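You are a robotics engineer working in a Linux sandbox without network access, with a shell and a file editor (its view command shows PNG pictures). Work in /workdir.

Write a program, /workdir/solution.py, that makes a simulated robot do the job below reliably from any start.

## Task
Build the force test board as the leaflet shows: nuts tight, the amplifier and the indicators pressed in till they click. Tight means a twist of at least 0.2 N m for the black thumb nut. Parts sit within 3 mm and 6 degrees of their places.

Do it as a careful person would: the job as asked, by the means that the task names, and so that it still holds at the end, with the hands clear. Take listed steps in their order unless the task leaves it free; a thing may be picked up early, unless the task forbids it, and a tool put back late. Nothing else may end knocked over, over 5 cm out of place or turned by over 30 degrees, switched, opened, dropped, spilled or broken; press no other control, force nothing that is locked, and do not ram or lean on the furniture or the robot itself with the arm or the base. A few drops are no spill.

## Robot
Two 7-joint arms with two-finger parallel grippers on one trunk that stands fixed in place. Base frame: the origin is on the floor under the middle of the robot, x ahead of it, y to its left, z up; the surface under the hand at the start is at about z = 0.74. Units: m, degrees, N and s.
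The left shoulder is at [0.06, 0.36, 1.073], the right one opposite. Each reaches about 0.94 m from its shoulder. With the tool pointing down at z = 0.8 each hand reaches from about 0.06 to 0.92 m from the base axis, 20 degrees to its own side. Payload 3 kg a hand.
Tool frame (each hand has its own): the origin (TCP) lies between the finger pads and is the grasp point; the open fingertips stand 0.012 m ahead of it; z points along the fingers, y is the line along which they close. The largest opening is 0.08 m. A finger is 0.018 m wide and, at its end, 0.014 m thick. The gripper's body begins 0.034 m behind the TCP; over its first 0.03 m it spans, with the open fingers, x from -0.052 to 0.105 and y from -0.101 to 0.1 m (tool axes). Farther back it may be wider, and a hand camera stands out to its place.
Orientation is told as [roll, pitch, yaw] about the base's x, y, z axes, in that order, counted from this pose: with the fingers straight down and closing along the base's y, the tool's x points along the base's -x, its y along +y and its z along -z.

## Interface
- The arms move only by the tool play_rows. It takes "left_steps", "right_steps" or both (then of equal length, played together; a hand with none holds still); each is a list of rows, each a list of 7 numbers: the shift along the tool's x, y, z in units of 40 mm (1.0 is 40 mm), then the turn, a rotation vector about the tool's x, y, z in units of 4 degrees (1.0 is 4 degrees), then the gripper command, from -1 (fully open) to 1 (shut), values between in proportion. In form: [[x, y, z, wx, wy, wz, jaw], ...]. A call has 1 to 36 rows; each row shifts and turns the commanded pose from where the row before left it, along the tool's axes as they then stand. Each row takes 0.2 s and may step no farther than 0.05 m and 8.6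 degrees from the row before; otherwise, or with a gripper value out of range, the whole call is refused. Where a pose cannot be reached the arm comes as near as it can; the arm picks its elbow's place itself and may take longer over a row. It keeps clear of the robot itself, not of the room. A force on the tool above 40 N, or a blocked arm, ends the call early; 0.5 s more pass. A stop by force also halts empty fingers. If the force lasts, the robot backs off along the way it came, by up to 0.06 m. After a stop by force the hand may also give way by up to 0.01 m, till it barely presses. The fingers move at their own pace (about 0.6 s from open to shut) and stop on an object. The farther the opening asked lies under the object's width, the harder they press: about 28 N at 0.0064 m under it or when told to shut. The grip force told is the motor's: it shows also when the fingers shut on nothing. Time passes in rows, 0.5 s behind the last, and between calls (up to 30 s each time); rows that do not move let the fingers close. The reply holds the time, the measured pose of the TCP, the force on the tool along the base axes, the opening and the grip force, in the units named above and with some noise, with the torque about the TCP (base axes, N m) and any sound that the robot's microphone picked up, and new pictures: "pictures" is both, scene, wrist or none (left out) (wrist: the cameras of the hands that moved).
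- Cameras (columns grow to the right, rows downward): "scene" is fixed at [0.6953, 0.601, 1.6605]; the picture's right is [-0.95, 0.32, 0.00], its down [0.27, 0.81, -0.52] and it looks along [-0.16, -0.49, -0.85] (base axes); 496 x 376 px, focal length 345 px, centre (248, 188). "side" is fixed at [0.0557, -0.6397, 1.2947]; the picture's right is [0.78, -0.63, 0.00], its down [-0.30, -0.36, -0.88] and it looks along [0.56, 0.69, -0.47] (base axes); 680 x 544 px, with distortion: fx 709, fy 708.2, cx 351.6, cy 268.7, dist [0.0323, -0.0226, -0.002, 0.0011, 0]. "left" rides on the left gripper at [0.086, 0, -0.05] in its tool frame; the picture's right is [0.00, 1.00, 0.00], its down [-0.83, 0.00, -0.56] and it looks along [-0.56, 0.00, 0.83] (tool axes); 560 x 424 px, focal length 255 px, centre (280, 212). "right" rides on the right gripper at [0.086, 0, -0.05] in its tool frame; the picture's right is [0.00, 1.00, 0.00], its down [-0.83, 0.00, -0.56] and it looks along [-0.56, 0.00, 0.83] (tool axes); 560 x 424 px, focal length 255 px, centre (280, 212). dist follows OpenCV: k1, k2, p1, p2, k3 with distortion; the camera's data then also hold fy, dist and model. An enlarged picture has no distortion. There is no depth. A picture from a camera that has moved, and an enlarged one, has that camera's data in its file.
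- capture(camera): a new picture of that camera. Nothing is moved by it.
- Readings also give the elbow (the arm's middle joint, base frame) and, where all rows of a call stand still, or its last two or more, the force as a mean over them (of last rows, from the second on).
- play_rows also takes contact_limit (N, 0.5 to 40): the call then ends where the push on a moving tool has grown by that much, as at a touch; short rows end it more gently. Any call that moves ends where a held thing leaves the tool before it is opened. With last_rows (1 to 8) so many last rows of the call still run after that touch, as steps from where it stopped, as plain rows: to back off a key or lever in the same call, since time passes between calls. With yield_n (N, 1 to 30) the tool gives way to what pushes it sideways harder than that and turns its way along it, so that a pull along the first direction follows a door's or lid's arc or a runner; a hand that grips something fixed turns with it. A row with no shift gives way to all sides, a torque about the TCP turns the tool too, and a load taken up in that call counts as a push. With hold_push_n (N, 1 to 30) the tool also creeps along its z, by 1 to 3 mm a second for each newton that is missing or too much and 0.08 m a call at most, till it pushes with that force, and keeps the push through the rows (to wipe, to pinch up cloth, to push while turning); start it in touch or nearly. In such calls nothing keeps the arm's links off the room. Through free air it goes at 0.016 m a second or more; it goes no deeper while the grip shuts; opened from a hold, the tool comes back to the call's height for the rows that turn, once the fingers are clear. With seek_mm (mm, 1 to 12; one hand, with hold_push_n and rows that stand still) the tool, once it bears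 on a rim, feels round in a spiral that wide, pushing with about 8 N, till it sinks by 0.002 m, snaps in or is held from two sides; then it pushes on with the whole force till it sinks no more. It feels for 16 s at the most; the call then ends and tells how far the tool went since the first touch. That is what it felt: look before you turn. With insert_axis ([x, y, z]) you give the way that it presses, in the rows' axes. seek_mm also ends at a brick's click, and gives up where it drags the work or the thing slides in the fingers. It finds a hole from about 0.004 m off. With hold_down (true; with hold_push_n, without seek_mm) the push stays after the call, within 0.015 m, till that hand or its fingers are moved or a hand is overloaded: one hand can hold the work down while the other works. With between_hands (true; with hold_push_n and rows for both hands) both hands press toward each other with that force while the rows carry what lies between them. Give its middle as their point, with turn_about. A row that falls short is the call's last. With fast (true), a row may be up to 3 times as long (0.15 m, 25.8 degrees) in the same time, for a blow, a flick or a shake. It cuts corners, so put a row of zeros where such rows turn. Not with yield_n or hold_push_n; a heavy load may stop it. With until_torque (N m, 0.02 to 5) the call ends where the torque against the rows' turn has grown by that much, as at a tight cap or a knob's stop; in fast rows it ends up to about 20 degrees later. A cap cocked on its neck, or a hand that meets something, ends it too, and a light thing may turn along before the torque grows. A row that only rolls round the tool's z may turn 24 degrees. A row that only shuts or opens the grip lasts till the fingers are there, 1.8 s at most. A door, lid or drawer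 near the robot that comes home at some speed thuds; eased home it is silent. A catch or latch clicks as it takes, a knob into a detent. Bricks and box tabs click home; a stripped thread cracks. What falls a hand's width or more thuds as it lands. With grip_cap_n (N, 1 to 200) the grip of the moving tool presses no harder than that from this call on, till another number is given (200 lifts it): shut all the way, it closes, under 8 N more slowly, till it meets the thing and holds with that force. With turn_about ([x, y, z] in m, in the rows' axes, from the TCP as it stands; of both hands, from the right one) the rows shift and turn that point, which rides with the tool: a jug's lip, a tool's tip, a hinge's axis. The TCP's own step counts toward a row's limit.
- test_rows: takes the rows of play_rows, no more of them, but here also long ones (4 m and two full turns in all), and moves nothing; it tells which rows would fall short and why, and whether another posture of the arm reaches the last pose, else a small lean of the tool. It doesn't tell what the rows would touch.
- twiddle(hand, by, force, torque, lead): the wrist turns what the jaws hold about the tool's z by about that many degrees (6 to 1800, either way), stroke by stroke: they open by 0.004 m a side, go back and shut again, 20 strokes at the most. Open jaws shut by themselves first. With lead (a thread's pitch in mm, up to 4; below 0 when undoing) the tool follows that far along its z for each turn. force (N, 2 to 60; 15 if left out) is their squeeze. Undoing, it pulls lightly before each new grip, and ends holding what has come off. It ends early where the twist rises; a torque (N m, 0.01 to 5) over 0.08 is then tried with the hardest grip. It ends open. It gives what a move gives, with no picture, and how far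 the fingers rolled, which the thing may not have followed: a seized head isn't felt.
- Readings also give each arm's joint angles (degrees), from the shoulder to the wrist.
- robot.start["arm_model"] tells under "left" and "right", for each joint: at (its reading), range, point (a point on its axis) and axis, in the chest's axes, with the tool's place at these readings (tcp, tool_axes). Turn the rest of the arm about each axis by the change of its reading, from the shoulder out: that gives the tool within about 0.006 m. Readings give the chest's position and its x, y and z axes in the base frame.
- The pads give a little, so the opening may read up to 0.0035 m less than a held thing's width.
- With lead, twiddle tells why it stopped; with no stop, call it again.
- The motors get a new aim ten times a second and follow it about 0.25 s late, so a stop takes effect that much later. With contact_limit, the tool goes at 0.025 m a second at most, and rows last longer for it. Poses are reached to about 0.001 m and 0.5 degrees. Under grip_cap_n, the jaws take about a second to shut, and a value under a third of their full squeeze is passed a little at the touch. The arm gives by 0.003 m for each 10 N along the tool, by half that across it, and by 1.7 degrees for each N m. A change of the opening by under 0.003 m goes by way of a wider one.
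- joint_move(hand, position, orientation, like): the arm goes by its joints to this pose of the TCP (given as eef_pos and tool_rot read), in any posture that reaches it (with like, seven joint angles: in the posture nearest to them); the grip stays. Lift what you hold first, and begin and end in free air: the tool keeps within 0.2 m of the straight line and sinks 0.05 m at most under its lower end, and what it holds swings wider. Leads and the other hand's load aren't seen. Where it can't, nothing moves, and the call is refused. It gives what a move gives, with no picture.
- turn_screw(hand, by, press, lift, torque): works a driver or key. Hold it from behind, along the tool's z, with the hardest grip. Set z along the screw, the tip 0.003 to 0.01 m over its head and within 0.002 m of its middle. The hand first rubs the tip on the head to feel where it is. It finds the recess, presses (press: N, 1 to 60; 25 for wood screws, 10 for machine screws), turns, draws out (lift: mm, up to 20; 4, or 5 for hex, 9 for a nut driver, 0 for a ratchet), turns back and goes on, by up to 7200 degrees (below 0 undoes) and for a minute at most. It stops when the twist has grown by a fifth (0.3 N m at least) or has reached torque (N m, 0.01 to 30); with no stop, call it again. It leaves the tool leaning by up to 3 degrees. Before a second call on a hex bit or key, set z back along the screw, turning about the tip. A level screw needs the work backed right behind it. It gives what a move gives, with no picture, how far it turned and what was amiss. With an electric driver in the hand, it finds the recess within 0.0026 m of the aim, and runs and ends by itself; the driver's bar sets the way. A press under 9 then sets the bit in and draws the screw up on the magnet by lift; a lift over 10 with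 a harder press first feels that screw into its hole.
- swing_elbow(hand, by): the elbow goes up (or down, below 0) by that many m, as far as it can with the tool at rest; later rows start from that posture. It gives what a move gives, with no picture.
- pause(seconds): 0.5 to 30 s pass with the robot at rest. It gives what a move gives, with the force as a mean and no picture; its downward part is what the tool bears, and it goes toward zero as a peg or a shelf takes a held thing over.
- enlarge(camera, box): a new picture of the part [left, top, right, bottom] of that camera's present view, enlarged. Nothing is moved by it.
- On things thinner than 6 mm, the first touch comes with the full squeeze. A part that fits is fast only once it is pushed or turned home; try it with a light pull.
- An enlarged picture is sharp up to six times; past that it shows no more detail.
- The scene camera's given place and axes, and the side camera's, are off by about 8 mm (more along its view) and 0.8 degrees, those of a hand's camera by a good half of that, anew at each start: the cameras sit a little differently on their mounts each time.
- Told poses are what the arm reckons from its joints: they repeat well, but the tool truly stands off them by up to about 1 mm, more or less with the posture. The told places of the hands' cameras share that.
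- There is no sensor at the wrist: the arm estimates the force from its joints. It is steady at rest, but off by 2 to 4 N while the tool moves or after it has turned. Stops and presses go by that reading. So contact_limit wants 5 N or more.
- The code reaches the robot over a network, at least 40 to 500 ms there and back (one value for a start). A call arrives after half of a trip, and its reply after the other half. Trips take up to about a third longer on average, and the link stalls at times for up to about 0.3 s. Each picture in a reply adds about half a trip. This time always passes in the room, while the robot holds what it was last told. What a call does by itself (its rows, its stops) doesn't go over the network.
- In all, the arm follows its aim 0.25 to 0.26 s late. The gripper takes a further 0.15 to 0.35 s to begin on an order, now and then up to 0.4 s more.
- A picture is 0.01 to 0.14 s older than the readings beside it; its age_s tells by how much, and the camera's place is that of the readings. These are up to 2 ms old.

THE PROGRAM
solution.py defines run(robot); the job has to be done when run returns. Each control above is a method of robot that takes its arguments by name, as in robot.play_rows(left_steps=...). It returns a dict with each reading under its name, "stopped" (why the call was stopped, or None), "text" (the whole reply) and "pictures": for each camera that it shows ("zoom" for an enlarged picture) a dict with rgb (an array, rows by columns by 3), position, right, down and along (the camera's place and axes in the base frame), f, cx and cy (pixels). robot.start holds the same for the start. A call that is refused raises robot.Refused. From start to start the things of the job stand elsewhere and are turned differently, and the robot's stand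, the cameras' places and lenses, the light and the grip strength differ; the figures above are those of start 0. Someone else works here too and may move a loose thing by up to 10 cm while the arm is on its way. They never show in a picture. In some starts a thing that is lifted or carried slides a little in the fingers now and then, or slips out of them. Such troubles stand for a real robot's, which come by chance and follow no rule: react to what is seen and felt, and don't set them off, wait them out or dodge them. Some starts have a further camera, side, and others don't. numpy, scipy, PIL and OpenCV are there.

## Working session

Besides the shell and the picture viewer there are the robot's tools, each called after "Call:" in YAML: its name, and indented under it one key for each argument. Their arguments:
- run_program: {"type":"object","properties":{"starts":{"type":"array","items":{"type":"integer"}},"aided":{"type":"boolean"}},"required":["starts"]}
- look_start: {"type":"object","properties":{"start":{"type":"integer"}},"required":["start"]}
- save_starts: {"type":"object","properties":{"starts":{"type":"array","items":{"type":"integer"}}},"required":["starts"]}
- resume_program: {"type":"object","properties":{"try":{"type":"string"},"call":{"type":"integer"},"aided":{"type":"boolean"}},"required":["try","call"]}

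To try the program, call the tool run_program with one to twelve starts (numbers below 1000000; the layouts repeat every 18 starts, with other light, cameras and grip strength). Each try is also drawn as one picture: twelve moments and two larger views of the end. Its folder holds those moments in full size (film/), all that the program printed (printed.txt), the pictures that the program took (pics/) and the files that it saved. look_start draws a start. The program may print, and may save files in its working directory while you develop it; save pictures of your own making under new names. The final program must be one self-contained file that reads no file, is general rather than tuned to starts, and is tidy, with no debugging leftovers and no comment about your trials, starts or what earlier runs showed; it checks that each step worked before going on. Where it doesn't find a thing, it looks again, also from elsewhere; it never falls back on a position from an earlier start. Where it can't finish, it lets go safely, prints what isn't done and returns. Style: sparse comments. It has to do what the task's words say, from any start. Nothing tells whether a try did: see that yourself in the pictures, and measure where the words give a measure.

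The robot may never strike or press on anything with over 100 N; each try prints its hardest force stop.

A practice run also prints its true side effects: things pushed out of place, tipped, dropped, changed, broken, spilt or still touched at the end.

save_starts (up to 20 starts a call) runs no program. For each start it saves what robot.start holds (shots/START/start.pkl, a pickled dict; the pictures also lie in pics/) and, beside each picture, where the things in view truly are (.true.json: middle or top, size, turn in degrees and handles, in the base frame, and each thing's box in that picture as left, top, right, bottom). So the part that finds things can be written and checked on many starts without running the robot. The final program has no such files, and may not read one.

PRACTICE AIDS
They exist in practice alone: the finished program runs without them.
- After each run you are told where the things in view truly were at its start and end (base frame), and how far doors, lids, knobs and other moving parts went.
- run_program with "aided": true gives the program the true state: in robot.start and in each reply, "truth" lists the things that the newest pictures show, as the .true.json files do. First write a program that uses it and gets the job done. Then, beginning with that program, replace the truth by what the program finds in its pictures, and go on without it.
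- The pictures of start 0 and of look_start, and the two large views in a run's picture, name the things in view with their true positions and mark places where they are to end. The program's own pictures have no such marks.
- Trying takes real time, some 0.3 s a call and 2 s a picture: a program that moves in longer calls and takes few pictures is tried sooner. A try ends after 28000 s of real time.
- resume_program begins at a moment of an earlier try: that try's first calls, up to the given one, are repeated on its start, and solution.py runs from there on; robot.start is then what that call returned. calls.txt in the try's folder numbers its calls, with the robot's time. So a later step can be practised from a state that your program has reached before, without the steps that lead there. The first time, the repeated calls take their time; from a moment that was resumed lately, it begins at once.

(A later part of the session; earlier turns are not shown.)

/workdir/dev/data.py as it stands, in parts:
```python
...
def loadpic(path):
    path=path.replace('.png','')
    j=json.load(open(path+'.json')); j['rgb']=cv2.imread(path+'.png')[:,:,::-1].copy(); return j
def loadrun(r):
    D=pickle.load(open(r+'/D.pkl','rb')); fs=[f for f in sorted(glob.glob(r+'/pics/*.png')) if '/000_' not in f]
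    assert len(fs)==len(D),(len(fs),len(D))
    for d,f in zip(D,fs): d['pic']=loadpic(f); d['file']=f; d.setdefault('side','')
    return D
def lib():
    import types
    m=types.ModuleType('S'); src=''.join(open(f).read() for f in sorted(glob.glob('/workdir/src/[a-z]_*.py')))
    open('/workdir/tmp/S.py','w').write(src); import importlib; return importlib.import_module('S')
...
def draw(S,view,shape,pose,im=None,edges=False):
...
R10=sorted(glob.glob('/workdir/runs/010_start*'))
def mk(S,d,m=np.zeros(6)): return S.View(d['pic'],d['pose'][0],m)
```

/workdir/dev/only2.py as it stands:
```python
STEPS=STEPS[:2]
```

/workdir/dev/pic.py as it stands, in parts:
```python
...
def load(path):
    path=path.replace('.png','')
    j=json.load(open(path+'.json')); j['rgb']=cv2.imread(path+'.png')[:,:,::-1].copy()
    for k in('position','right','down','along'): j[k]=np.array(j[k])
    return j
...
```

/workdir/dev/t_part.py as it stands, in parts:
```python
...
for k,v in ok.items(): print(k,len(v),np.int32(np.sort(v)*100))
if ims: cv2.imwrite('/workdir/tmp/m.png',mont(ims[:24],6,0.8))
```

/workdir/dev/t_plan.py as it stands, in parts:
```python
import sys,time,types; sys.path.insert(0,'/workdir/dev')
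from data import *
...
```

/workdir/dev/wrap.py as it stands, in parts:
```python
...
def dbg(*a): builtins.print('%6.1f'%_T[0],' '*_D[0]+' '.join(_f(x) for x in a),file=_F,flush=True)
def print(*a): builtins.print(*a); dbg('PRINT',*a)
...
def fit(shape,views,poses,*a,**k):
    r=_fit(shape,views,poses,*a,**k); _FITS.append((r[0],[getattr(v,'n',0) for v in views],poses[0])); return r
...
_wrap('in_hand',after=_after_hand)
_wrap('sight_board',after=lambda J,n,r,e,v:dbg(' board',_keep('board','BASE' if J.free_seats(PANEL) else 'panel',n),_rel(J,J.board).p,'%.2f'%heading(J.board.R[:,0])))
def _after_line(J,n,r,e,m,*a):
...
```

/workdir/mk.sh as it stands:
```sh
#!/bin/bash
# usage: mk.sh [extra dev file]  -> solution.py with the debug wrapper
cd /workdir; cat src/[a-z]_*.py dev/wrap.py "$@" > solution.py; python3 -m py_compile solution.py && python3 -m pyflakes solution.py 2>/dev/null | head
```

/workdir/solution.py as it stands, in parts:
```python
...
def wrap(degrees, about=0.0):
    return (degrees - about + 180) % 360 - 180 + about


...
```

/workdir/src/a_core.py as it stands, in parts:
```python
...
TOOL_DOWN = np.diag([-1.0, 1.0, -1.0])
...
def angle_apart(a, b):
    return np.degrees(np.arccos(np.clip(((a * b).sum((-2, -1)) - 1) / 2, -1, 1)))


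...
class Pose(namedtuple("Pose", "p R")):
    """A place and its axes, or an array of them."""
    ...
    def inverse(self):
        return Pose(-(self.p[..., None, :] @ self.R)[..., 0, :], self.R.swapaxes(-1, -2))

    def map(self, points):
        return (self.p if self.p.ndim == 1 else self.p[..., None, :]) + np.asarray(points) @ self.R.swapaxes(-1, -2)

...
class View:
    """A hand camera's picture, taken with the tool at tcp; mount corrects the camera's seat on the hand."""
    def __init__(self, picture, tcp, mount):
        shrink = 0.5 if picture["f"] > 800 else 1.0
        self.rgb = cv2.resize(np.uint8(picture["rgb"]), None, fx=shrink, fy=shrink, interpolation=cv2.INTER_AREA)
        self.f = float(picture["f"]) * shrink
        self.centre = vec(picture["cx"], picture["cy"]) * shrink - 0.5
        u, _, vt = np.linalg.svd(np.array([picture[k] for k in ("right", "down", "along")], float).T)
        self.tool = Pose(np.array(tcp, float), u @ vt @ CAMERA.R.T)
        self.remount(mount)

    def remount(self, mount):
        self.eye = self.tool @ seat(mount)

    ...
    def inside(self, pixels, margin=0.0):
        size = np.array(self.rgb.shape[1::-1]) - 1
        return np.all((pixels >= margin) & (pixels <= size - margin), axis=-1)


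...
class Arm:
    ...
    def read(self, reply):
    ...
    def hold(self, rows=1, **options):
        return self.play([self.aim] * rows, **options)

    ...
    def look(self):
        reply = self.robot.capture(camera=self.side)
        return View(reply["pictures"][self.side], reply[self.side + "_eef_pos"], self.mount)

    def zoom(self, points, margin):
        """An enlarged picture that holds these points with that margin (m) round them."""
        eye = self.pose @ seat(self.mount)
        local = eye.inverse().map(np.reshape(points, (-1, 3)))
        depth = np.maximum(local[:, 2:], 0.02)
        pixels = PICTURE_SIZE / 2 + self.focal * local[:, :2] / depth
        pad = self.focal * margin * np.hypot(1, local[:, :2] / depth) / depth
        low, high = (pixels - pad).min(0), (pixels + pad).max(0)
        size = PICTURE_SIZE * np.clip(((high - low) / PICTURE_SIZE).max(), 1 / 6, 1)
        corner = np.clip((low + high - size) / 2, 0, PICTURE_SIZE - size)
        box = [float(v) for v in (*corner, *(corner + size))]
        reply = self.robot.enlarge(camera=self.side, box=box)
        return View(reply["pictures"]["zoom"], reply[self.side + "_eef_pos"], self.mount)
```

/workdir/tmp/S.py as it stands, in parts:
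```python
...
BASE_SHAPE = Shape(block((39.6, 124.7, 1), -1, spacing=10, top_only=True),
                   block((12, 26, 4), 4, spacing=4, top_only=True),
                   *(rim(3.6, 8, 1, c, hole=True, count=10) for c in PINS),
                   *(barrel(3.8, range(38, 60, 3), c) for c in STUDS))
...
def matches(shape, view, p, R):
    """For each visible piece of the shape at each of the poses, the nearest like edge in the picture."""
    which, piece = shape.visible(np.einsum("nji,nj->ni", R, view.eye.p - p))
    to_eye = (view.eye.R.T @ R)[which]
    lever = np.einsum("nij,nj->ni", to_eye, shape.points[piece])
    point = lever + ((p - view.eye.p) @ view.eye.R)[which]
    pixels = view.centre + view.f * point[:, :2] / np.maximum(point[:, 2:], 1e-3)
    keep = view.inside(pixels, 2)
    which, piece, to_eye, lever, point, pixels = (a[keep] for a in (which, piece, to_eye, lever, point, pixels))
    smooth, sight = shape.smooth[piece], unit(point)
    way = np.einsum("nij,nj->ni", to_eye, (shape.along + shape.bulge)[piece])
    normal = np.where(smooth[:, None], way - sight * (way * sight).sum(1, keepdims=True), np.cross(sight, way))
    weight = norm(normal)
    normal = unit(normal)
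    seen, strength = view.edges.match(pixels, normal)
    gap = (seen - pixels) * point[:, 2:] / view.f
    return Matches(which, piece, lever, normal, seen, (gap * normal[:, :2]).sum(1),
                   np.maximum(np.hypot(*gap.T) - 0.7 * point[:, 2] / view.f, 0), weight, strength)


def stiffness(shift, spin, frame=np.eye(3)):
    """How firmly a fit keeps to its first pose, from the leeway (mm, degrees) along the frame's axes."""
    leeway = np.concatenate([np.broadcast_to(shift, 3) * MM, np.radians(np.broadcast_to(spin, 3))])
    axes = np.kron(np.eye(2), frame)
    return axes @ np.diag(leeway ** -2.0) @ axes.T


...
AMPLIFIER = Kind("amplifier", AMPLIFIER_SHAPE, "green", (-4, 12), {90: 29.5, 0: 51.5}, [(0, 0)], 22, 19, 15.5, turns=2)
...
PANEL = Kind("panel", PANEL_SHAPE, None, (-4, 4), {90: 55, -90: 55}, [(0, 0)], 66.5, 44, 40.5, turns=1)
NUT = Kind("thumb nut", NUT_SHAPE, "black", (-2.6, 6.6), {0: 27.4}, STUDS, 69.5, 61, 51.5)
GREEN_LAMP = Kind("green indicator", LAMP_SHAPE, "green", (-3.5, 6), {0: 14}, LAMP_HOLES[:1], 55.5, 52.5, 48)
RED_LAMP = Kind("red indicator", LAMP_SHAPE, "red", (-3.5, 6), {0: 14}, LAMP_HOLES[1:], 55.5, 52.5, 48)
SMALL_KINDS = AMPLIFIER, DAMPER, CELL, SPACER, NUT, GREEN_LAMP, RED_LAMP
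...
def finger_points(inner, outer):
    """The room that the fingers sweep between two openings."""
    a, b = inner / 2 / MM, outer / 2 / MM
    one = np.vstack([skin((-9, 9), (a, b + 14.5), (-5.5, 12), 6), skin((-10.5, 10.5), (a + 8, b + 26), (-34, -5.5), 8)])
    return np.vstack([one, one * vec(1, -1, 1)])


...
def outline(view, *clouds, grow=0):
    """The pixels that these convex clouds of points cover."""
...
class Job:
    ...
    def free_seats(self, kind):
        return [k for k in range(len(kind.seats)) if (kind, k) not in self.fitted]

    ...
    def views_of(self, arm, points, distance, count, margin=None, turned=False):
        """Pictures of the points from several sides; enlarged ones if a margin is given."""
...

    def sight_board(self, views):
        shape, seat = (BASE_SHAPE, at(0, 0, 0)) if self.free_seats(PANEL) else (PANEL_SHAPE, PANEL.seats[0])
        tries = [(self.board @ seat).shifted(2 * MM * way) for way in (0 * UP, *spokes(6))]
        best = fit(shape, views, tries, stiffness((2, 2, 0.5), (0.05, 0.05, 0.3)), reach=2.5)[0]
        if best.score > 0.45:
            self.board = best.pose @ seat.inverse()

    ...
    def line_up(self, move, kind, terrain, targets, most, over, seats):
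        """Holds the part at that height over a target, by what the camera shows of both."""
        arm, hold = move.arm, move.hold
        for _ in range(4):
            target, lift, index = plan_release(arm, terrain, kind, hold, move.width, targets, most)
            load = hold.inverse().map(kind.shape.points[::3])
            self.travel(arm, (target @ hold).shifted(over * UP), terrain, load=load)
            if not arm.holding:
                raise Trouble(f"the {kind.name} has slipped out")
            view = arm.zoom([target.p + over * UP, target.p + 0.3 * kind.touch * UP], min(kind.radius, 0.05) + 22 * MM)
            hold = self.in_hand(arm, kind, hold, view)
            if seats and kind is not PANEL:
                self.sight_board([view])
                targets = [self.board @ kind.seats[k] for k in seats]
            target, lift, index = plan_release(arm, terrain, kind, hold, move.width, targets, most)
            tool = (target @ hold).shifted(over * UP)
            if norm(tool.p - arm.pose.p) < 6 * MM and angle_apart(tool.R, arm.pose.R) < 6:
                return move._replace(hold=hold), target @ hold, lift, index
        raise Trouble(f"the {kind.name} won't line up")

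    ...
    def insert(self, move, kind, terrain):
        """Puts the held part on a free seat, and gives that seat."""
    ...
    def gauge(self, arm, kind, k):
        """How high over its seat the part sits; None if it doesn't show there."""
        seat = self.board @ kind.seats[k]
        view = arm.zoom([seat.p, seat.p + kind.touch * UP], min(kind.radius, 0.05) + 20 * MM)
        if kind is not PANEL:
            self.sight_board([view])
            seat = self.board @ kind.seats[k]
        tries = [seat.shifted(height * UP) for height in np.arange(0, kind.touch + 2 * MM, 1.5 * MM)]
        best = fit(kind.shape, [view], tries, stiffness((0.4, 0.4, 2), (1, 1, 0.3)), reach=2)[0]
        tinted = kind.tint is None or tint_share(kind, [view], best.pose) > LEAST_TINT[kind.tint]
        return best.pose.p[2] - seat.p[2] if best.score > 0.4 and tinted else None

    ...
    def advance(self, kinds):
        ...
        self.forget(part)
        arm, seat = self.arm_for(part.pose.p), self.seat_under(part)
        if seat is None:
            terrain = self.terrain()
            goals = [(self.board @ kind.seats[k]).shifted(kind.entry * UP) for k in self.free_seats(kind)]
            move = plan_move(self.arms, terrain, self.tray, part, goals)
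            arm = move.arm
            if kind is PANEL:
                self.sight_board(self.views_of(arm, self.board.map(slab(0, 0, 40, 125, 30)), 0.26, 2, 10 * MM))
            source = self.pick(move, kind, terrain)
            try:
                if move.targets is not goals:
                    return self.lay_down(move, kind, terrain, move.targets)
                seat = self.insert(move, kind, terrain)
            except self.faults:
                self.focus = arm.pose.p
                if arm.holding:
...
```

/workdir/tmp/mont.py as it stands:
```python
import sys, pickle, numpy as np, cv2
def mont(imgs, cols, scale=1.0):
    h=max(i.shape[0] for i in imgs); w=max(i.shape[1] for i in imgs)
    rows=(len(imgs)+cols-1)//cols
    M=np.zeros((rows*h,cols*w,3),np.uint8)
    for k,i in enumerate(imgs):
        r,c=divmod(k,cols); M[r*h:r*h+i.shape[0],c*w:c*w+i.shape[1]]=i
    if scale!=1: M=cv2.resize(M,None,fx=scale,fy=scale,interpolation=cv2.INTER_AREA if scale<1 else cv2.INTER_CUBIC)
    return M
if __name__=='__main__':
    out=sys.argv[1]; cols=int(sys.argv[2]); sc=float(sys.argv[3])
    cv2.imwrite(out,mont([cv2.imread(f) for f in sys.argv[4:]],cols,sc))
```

Call:
run_program:
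  starts: [54]

```text
start 54: the program ran to its end; ended at 5 s after 3 calls; force stops 0; side effects: none; picture: runs/011_start54/film.png
truly, at the start (base frame, m): rubber damper middle [0.487, 0.003, 0.75], turned 37.0 degrees; load cell middle [0.547, 0.37, 0.758], turned -56.0 degrees; brass spacer middle [0.602, 0.261, 0.754], turned -75.0 degrees; rubber damper middle [0.489, 0.16, 0.75], turned -1.0 degrees; load cell middle [0.783, 0.432, 0.748], turned 74.0 degrees; brass spacer middle [0.655, 0.315, 0.754], turned -109.0 degrees; white lamp panel middle [0.715, 0.105, 0.766], turned -90.0 degrees; black thumb nut middle [0.615, -0.219, 0.757], turned -158.0 degrees; black thumb nut middle [0.625, -0.158, 0.757], turned -88.0 degrees; green amplifier middle [0.488, -0.253, 0.752], turned 75.0 degrees; red indicator middle [0.666, -0.195, 0.761], turned -98.0 degrees; red indicator middle [0.741, -0.171, 0.761], turned 137.0 degrees; green indicator middle [0.665, 0.024, 0.761], turned 151.0 degrees; red indicator middle [0.707, -0.321, 0.751], turned -130.0 degrees; red indicator middle [0.818, -0.103, 0.747], turned -86.0 degrees; force board base middle [0.59, 0.105, 0.786], turned -90.0 degrees
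truly, at the end (base frame, m): rubber damper middle [0.487, 0.003, 0.75], turned 37.0 degrees; load cell middle [0.547, 0.37, 0.758], turned -56.0 degrees; brass spacer middle [0.602, 0.261, 0.754], turned -75.0 degrees; rubber damper middle [0.489, 0.16, 0.75], turned -1.0 degrees; load cell middle [0.783, 0.432, 0.748], turned 74.0 degrees; brass spacer middle [0.655, 0.315, 0.754], turned -109.0 degrees; white lamp panel middle [0.715, 0.105, 0.766], turned -90.0 degrees; black thumb nut middle [0.615, -0.219, 0.757], turned -158.0 degrees; black thumb nut middle [0.625, -0.158, 0.757], turned -88.0 degrees; green amplifier middle [0.488, -0.253, 0.752], turned 75.0 degrees; red indicator middle [0.666, -0.195, 0.761], turned -98.0 degrees; red indicator middle [0.741, -0.171, 0.761], turned 137.0 degrees; green indicator middle [0.665, 0.024, 0.761], turned 151.0 degrees; red indicator middle [0.707, -0.321, 0.751], turned -130.0 degrees; red indicator middle [0.818, -0.103, 0.747], turned -86.0 degrees; force board kit board middle [0.635, 0.105, 0.751], turned -90.0 degrees
ion.py", line 1167, in views_of
    views.append(arm.look() if margin is None else arm.zoom(points, margin))
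                                                   ~~~~~~~~^^^^^^^^^^^^^^^^
  File "solution.py", line 1574, in f
    v=orig(self,*a,**k); _N[0]+=1; v.n=_N[0]; _VIEWS.append(dict(n=v.n,side=self.side,tcp=v.tool.p,mount=self.mount,t=_T[0],width=self.width)); return v
  File "solution.py", line 330, in zoom
    return View(reply["pictures"]["zoom"], reply[self.side + "_eef_pos"], self.mount)
                                           ~~~~~^^^^^^^^^^^^^^^^^^^^^^^^
KeyError: 'left_eef_pos'
```

```bash
cd /workdir && cat runs/011_start54/calls.txt | cut -c1-200; python3 - <<'E'
import sys; sys.path.insert(0,'dev')
from data import *
S=lib(); from S import *
for s in range(0,18,3):
    st=pickle.load(open(f'shots/{s}/start.pkl','rb'))
    for side in('left','right'):
        p=st['pictures'][side]; v=View(p,st[side+'_eef_pos'],np.zeros(6))
        Rt=Rotation.from_euler("xyz", st[side + "_tool_rot"], degrees=True).as_matrix()@TOOL_DOWN
        print(s,side,np.round((np.array(p['position'])-v.tool.p)@v.tool.R*1e3,2),'%.2f'%angle_apart(Rt,v.tool.R),p['f'],p['cx'],p['cy'],p['rgb'].shape)
for d in loadrun(R10[0])[2:30:4]:
    v=mk(S,d); print(d['tag'],np.round((np.array(d['pic']['position'])-v.tool.p)@v.tool.R*1e3,2),d['pic']['position'])
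E
```

```text
1 2.8 s play_rows
2 4.6 s play_rows
3 4.7 s enlarge
0 left [ 8.581e+01 -3.000e-02 -5.099e+01] 0.05 255.2 280.0 212.0 (424, 560, 3)
0 right [ 85.51  -1.39 -50.08] 0.07 255.2 280.0 212.0 (424, 560, 3)
3 left [ 85.77   0.24 -50.85] 0.06 255.2 280.0 212.0 (424, 560, 3)
3 right [ 84.83  -0.27 -50.13] 0.09 255.2 280.0 212.0 (424, 560, 3)
6 left [ 85.65   0.7  -51.18] 0.13 255.2 280.0 212.0 (424, 560, 3)
6 right [ 84.37   0.86 -50.44] 0.10 255.2 280.0 212.0 (424, 560, 3)
9 left [ 86.1   -0.64 -51.16] 0.12 255.2 280.0 212.0 (424, 560, 3)
9 right [ 86.72  -1.72 -50.43] 0.09 255.2 280.0 212.0 (424, 560, 3)
12 left [ 85.6    0.09 -50.91] 0.03 255.2 280.0 212.0 (424, 560, 3)
12 right [ 84.71  -0.72 -50.45] 0.07 255.2 280.0 212.0 (424, 560, 3)
15 left [ 8.583e+01  8.000e-02 -5.085e+01] 0.10 255.2 280.0 212.0 (424, 560, 3)
15 right [ 84.16   0.21 -50.09] 0.12 255.2 280.0 212.0 (424, 560, 3)
survey [ 86.51  -0.1  -50.82] [0.5571, 0.1844, 1.0568]
cal [ 85.83   0.49 -50.71] [0.6598, -0.0762, 0.9428]
base [ 86.62   0.18 -50.75] [0.6929, 0.221, 1.0198]
part [ 86.09  -0.16 -50.96] [0.8061, 0.5972, 0.9347]
part [ 86.37   0.13 -51.01] [0.6052, 0.3622, 0.9324]
part [ 86.31  -0.09 -50.94] [0.7771, 0.2593, 0.9382]
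part [ 86.16  -0.46 -50.89] [0.6401, 0.2405, 0.9302]
```

```bash
cd /workdir && python3 - <<'E'
def sub(f,a,b):
    s=open(f).read(); assert s.count(a)==1,(f,a,s.count(a)); open(f,'w').write(s.replace(a,b))
A='src/a_core.py'
sub(A,'''        reply = self.robot.capture(camera=self.side)
        return View(reply["pictures"][self.side], reply[self.side + "_eef_pos"], self.mount)''','''        return View(self.robot.capture(camera=self.side)["pictures"][self.side], self.pose.p, self.mount)''')
sub(A,'''        reply = self.robot.enlarge(camera=self.side, box=box)
        return View(reply["pictures"]["zoom"], reply[self.side + "_eef_pos"], self.mount)''','''        return View(self.robot.enlarge(camera=self.side, box=box)["pictures"]["zoom"], self.pose.p, self.mount)''')
E
cat > dev/mock.py <<'E'
"""Crude offline robot: renders nothing; replays by drawing edges of the truth so that the job's control flow can be smoke-tested."""
E
rm dev/mock.py; ./mk.sh dev/only2.py
```

```text
(no output)
```

Call:
run_program:
  starts: [54]

```text
start 54: the program ran to its end; ended at 195 s after 117 calls; force stops 0; side effects: none; picture: runs/012_start54/film.png
truly, at the start (base frame, m): rubber damper middle [0.487, 0.003, 0.75], turned 37.0 degrees; load cell middle [0.547, 0.37, 0.758], turned -56.0 degrees; brass spacer middle [0.602, 0.261, 0.754], turned -75.0 degrees; rubber damper middle [0.489, 0.16, 0.75], turned -1.0 degrees; load cell middle [0.783, 0.432, 0.748], turned 74.0 degrees; brass spacer middle [0.655, 0.315, 0.754], turned -109.0 degrees; white lamp panel middle [0.715, 0.105, 0.766], turned -90.0 degrees; black thumb nut middle [0.615, -0.219, 0.757], turned -158.0 degrees; black thumb nut middle [0.625, -0.158, 0.757], turned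 -88.0 degrees; green amplifier middle [0.488, -0.253, 0.752], turned 75.0 degrees; red indicator middle [0.666, -0.195, 0.761], turned -98.0 degrees; red indicator middle [0.741, -0.171, 0.761], turned 137.0 degrees; green indicator middle [0.665, 0.024, 0.761], turned 151.0 degrees; red indicator middle [0.707, -0.321, 0.751], turned -130.0 degrees; red indicator middle [0.818, -0.103, 0.747], turned -86.0 degrees; force board base middle [0.59, 0.105, 0.786], turned -90.0 degrees
truly, at the end (base frame, m): rubber damper middle [0.59, 0.01, 0.767], turned 34.0 degrees; load cell middle [0.547, 0.37, 0.758], turned -56.0 degrees; brass spacer middle [0.602, 0.261, 0.754], turned -75.0 degrees; rubber damper middle [0.59, 0.201, 0.767], turned -47.0 degrees; load cell middle [0.783, 0.432, 0.748], turned 74.0 degrees; brass spacer middle [0.655, 0.315, 0.754], turned -109.0 degrees; white lamp panel middle [0.715, 0.105, 0.766], turned -90.0 degrees; black thumb nut middle [0.615, -0.219, 0.757], turned -158.0 degrees; black thumb nut middle [0.625, -0.158, 0.757], turned -88.0 degrees; green amplifier middle [0.59, 0.105, 0.776], turned 90.0 degrees; red indicator middle [0.666, -0.195, 0.761], turned -98.0 degrees; red indicator middle [0.741, -0.171, 0.761], turned 137.0 degrees; green indicator middle [0.665, 0.024, 0.761], turned 151.0 degrees; red indicator middle [0.707, -0.321, 0.751], turned -130.0 degrees; red indicator middle [0.818, -0.103, 0.747], turned -86.0 degrees
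The board is built.
```

```bash
cd /workdir && cut -c1-330 runs/012_start54/log.txt
```

```text
  15.3 cal left [-2.9 -1.2 -4.4] [0.13, -0.32, -0.26] ([713.6 104.8 766.1] t0 h0 y-0) None
  51.1 cal right [6.5 3.6 1.6] [0.12, -0.24, 0.22] ([715.5 104.8 765.4] t0 h0 y-0) None
  63.3 stock [7, 8, 9, 10, 11, 12, 19, 20, 21, 22, 23, 24] panp 126,0 t0 1.00; indr 118,-426 t13 0.78; spab 11,155 t0 0.78; spab 64,209 t0 0.76; nutt 25,-323 t0 0.76; indr 151,-276 t0 0.75; indr 230,-208 t75 0.75; indr 76,-299 t0 0.74; nutt 35,-262 t0 0.72; cell -43,264 t0 0.72; damr -102,-102 t16 0.70; ampa -102,-357 t25 0.70; 
  63.3 tray ([589.5 104.4 760.8] t0 h175 y0) leaflet ([225.0 41.2 -20.3] t0 h61 y-1) cpu 19.93
  85.0 INSPECT amplifier ([-102.4 -357.4 -9.9] t25 h163 y164) s0.70 -> amplifier ([-101.7 -356.8 -9.3] t31 h163 y165) s0.65 green indicator ([-87.7 -345.9 -7.3] t106 h82 y82) s0.29 [25, 26] 
  85.0  plan left w52 pitch10 at [-0.7 -0.0 12.9] tilt21 yaw-16 to ([-0.0 0.0 19.0] t0 h175 y0) strain 0.2 crowd 0.0
 102.2  pick pic[27] s0.56 d[-2.0 -0.4 -0.0] 0.7deg w51.3 
 105.4  hand pic[28] s0.74 d[-0.3 -0.0 -0.7] 2.0deg | other s0.82 moved [0.6 -0.0 0.5] 4.5deg
 105.4  board pic[28] s0.60 d[-0.6 -0.1 0.3] 0.1deg [-0.6 -0.1 0.3] 0.08
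 105.4  lined [590.0 104.4 789.9] tilt6 yaw0 lift 4.5 i 0
 110.7  let go [590.3 104.4 794.2] w51.3 click False
 114.6  board pic[29] s0.31 d[-0.7 -0.4 -0.1] 0.0deg [-0.6 -0.1 0.3] 0.08
 114.6  gauge amplifier 0 pic[29] s0.76 d[0.0 0.0 -0.9] 0.5deg h -0.9
 114.6  press
 118.8    > l [589.0 104.0 800.1] F [1.3, -0.9, 1.6] Tz0.070 w0.0 heard: snap
 121.4  board pic[30] s0.28 d[1.1 -0.4 -0.3] 0.0deg [-0.6 -0.1 0.3] 0.08
 121.4  gauge amplifier 0 pic[30] s0.64 d[-0.2 0.2 -1.2] 1.2deg h -1.2
 121.4 DONE amplifier 0 
 125.1 INSPECT rubber damper ([-102.6 -102.3 -10.9] t16 h-178 y2) s0.70 -> rubber damper ([-104.3 -102.5 -11.4] t14 h-178 y2) s0.69 thumb nut ([-108.3 -106.8 -12.5] t25 h71 y-109) s0.27 [31, 32] 
 125.1  plan left w38 pitch20 at [0.0 -0.0 7.5] tilt6 yaw2 to ([-0.5 -95.1 52.3] t0 h174 y0) strain 0.1 crowd 0.0
 136.2  pick pic[33] s0.65 d[-0.0 0.3 0.0] 0.0deg w36.7 
 138.3  hand pic[34] s0.54 d[0.6 -0.1 0.8] 1.7deg | other s0.55 moved [-0.3 -0.1 -0.9] 1.7deg
 138.3  board pic[34] s0.35 d[-2.7 0.4 0.2] 0.1deg [-0.6 -0.1 0.3] 0.08
 138.3  lined [591.1 9.4 773.8] tilt22 yaw0 lift 25.5 i 0
 146.5  let go [591.2 9.4 800.7] w36.7 click False
 150.9  board pic[35] s0.39 d[0.5 0.6 0.1] 0.0deg [-0.6 -0.1 0.3] 0.08
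 150.9  gauge rubber damper 0 pic[35] s0.69 d[0.1 -0.4 -0.9] 0.2deg h -0.9
 150.9 DONE rubber damper 0 
 154.8 INSPECT rubber damper ([-100.0 55.2 -10.7] t23 h177 y-3) s0.63 -> rubber damper ([-101.6 55.2 -11.3] t17 h-179 y1) s0.80 thumb nut ([-93.6 58.2 -9.2] t77 h-163 y17) s0.29 [36, 37] 
 154.8  plan right w38 pitch10 at [-4.0 -0.0 7.5] tilt7 yaw1 to ([-0.7 94.9 52.3] t0 h174 y0) strain 0.1 crowd 1.8
 171.9  pick pic[38] s0.76 d[1.2 0.5 0.1] 0.1deg w37.0 
 174.6  hand pic[39] s0.69 d[0.2 -0.1 0.2] 0.3deg | other s0.69 moved [-0.2 0.0 -0.3] 0.3deg
 174.6  board pic[39] s0.37 d[0.7 0.3 0.5] 0.3deg [-0.6 -0.1 0.3] 0.08
 176.4  hand pic[40] s0.63 d[0.1 -0.1 -0.2] 0.5deg | other s0.63 moved [-0.2 0.0 0.1] 0.5deg
 176.4  board pic[40] s0.29 d[0.7 0.9 -0.2] 0.1deg [-0.6 -0.1 0.3] 0.08
 176.4  lined [586.6 201.3 775.6] tilt11 yaw-45 lift 24.5 i 0
 182.7    > r [587.4 201.3 817.4] F [3.4, 2.4, -1.3] Tz0.120 w37.0 stopped in row 13 (right hand): TOUCH
 182.7  let go [587.4 201.3 817.4] w37.0 click False
 187.1  board pic[41] s0.40 d[0.5 0.7 -0.1] 0.1deg [-0.6 -0.1 0.3] 0.08
 187.1  gauge rubber damper 1 pic[41] s0.33 d[0.4 0.4 1.0] 0.3deg h None
 189.9  board pic[42] s0.64 d[1.5 0.7 -0.0] 0.1deg [0.9 0.6 0.2] 0.13
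 189.9  gauge rubber damper 1 pic[42] s0.68 d[0.2 0.0 -0.3] 0.3deg h -0.3
 189.9 DONE rubber damper 1 
 189.9 PRINT The board is built.
 194.6 END cpu 28.43 MB 267
```

```bash
cd /workdir && ./mk.sh && (nohup sh -c 'for i in $(seq 1 200); do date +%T; free -m | sed -n 2p; uptime; ps -eo rss,pcpu,cmd --sort=-rss | head -3 | cut -c1-100; sleep 20; done' > tmp/mem.txt 2>&1 &) ; cat > dev/show.py <<'E'
"""show.py RUN tag[:kind] ... | picN ...  -> tmp/m.png with the recorded fits drawn"""
import sys; sys.path.insert(0,'/workdir/dev')
from data import *
S=lib(); from S import *
SH={k.name:k.shape for k in (*SMALL_KINDS,PANEL)}; SH['BASE']=BASE_SHAPE
KD={k.name:k for k in (*SMALL_KINDS,PANEL)}
class Run:
    def __init__(s,name):
        s.dir=glob.glob(f'/workdir/runs/{name}' if '_' in str(name) else f'/workdir/runs/*_start{name}'); s.dir=sorted(s.dir)[-1]
        D=pickle.load(open(s.dir+'/D.pkl','rb')); s.views={v['n']:v for v in D['views']}; s.rec=D['rec']
        s.files=[f for f in sorted(glob.glob(s.dir+'/pics/*.png')) if '/000_' not in f]; s.start=int(s.dir.split('start')[1])
    def view(s,n):
        v=s.views[n]; V=View(loadpic(s.files[n-1]),v['tcp'],v['mount']); V.n=n; return V
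if __name__=='__main__':
    ims=[]
    for a in sys.argv[1:]:
        if a[0]=='r': R=Run(a[1:]); continue
        if a[0]=='c': cols=int(a[1:]); continue
        raw=a[-1]=='!'; a=a.rstrip('!')
        for n in ([int(a)] if a.isdigit() else [r['views'][0] for r in R.rec if r['tag']==a.split(':')[0] and a.split(':')[-1] in r['kind']+r['tag']]):
            v=R.view(n); im=np.uint8(255*(v.rgb[:,:,::-1]/255.)**0.8).copy(); txt='%d/%d'%(R.start,n)
            if not raw:
                rs=[r for r in R.rec if n in r['views']]
                for grp in (('inspect',),('pre',),('hand','hand2'),('board',),('gauge',)):
                    g=[r for r in rs if r['tag'] in grp]
                    if g: r=max(g,key=lambda r:r['score']); draw(S,v,SH[r['kind']],Pose(*r['pose']),im); txt+=' %s %.2f'%(r['tag'][:2],r['score'])
            im=cv2.resize(im,(496,376),interpolation=cv2.INTER_AREA); cv2.putText(im,txt,(4,16),0,.55,(0,255,255),2); ims.append(im)
    cols=globals().get('cols',3)
    while len(ims)%cols and len(ims)>cols: ims.append(ims[0]*0)
    cv2.imwrite('/workdir/tmp/m.png',np.vstack([np.hstack(ims[i:i+cols]) for i in range(0,len(ims),cols)]))
E
python3 dev/show.py r54 28 29 34 35 39 41
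```

```text
(no output)
```

View /workdir/tmp/m.png

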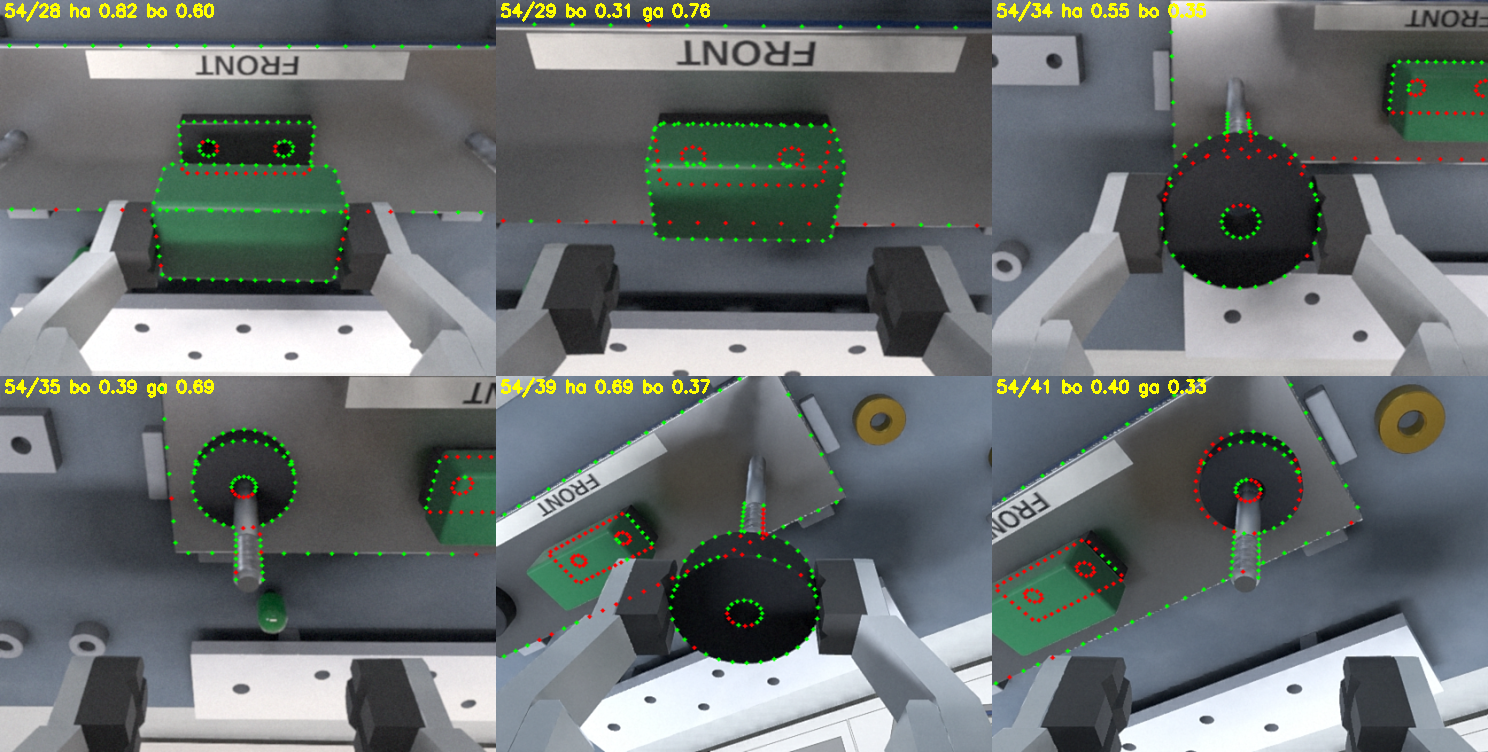

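```bash
cd /workdir && cat > dev/sub.py <<'E'
def sub(f,a,b):
    f=f if '/' in f else [g for g in __import__('glob').glob('/workdir/src/'+f+'_*.py')][0]
    s=open(f).read(); assert s.count(a)==1,(f,a,s.count(a)); open(f,'w').write(s.replace(a,b))
E
python3 - <<'E'
import sys; sys.path.insert(0,'dev')
from sub import sub
sub('a','''        self.remount(mount)

''','''        self.hidden = np.zeros(self.rgb.shape[:2], bool)
        self.remount(mount)

''')
sub('c','''    keep = view.inside(pixels, 2)
''','''    keep = view.inside(pixels, 2)
    keep[keep] = ~view.hidden[tuple(pixels[keep].astype(int).T[::-1])]
''')
sub('g','''    def sight_board(self, views):
''','''    def sight_board(self, arm, views, *in_the_way):
''')
sub('g','''        best = fit(shape, views, tries, stiffness((2, 2, 0.5), (0.05, 0.05, 0.3)), reach=2.5)[0]
''','''        covers = (AMPLIFIER,) if self.free_seats(PANEL) else (NUT, GREEN_LAMP, RED_LAMP)
        covers = [(self.board @ kind.seats[k]).map(kind.shape.points) for kind, k in self.fitted if kind in covers]
        for view in views:
            fingers = np.split(view.tool.map(finger_points(arm.width, arm.width)), 2)
            view.hidden = outline(view, *covers, *fingers, *in_the_way, grow=3)
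        best = fit(shape, views, tries, stiffness((2, 2, 0.5), (0.05, 0.05, 0.3)), reach=2.5)[0]
        for view in views:
            view.hidden[:] = False
''')
sub('g','''                self.sight_board([view])
                targets''','''                self.sight_board(arm, [view], (view.tool @ hold.inverse()).map(kind.shape.points))
                targets''')
sub('g','''            self.sight_board([view])
            seat =''','''            self.sight_board(arm, [view], seat.map(kind.shape.points))
            seat =''')
sub('g','self.sight_board(self.views_of(arm,','self.sight_board(arm, self.views_of(arm,')
sub('g','stiffness((0.4, 0.4, 2), (1, 1, 0.3))','stiffness((0.7, 0.7, 2), (1, 1, 0.3))')
sub('/workdir/dev/wrap.py',"after=lambda J,n,r,e,v:dbg(' board'","after=lambda J,n,r,e,*a:dbg(' board'")
E
./mk.sh
```

```text
(no output)
```

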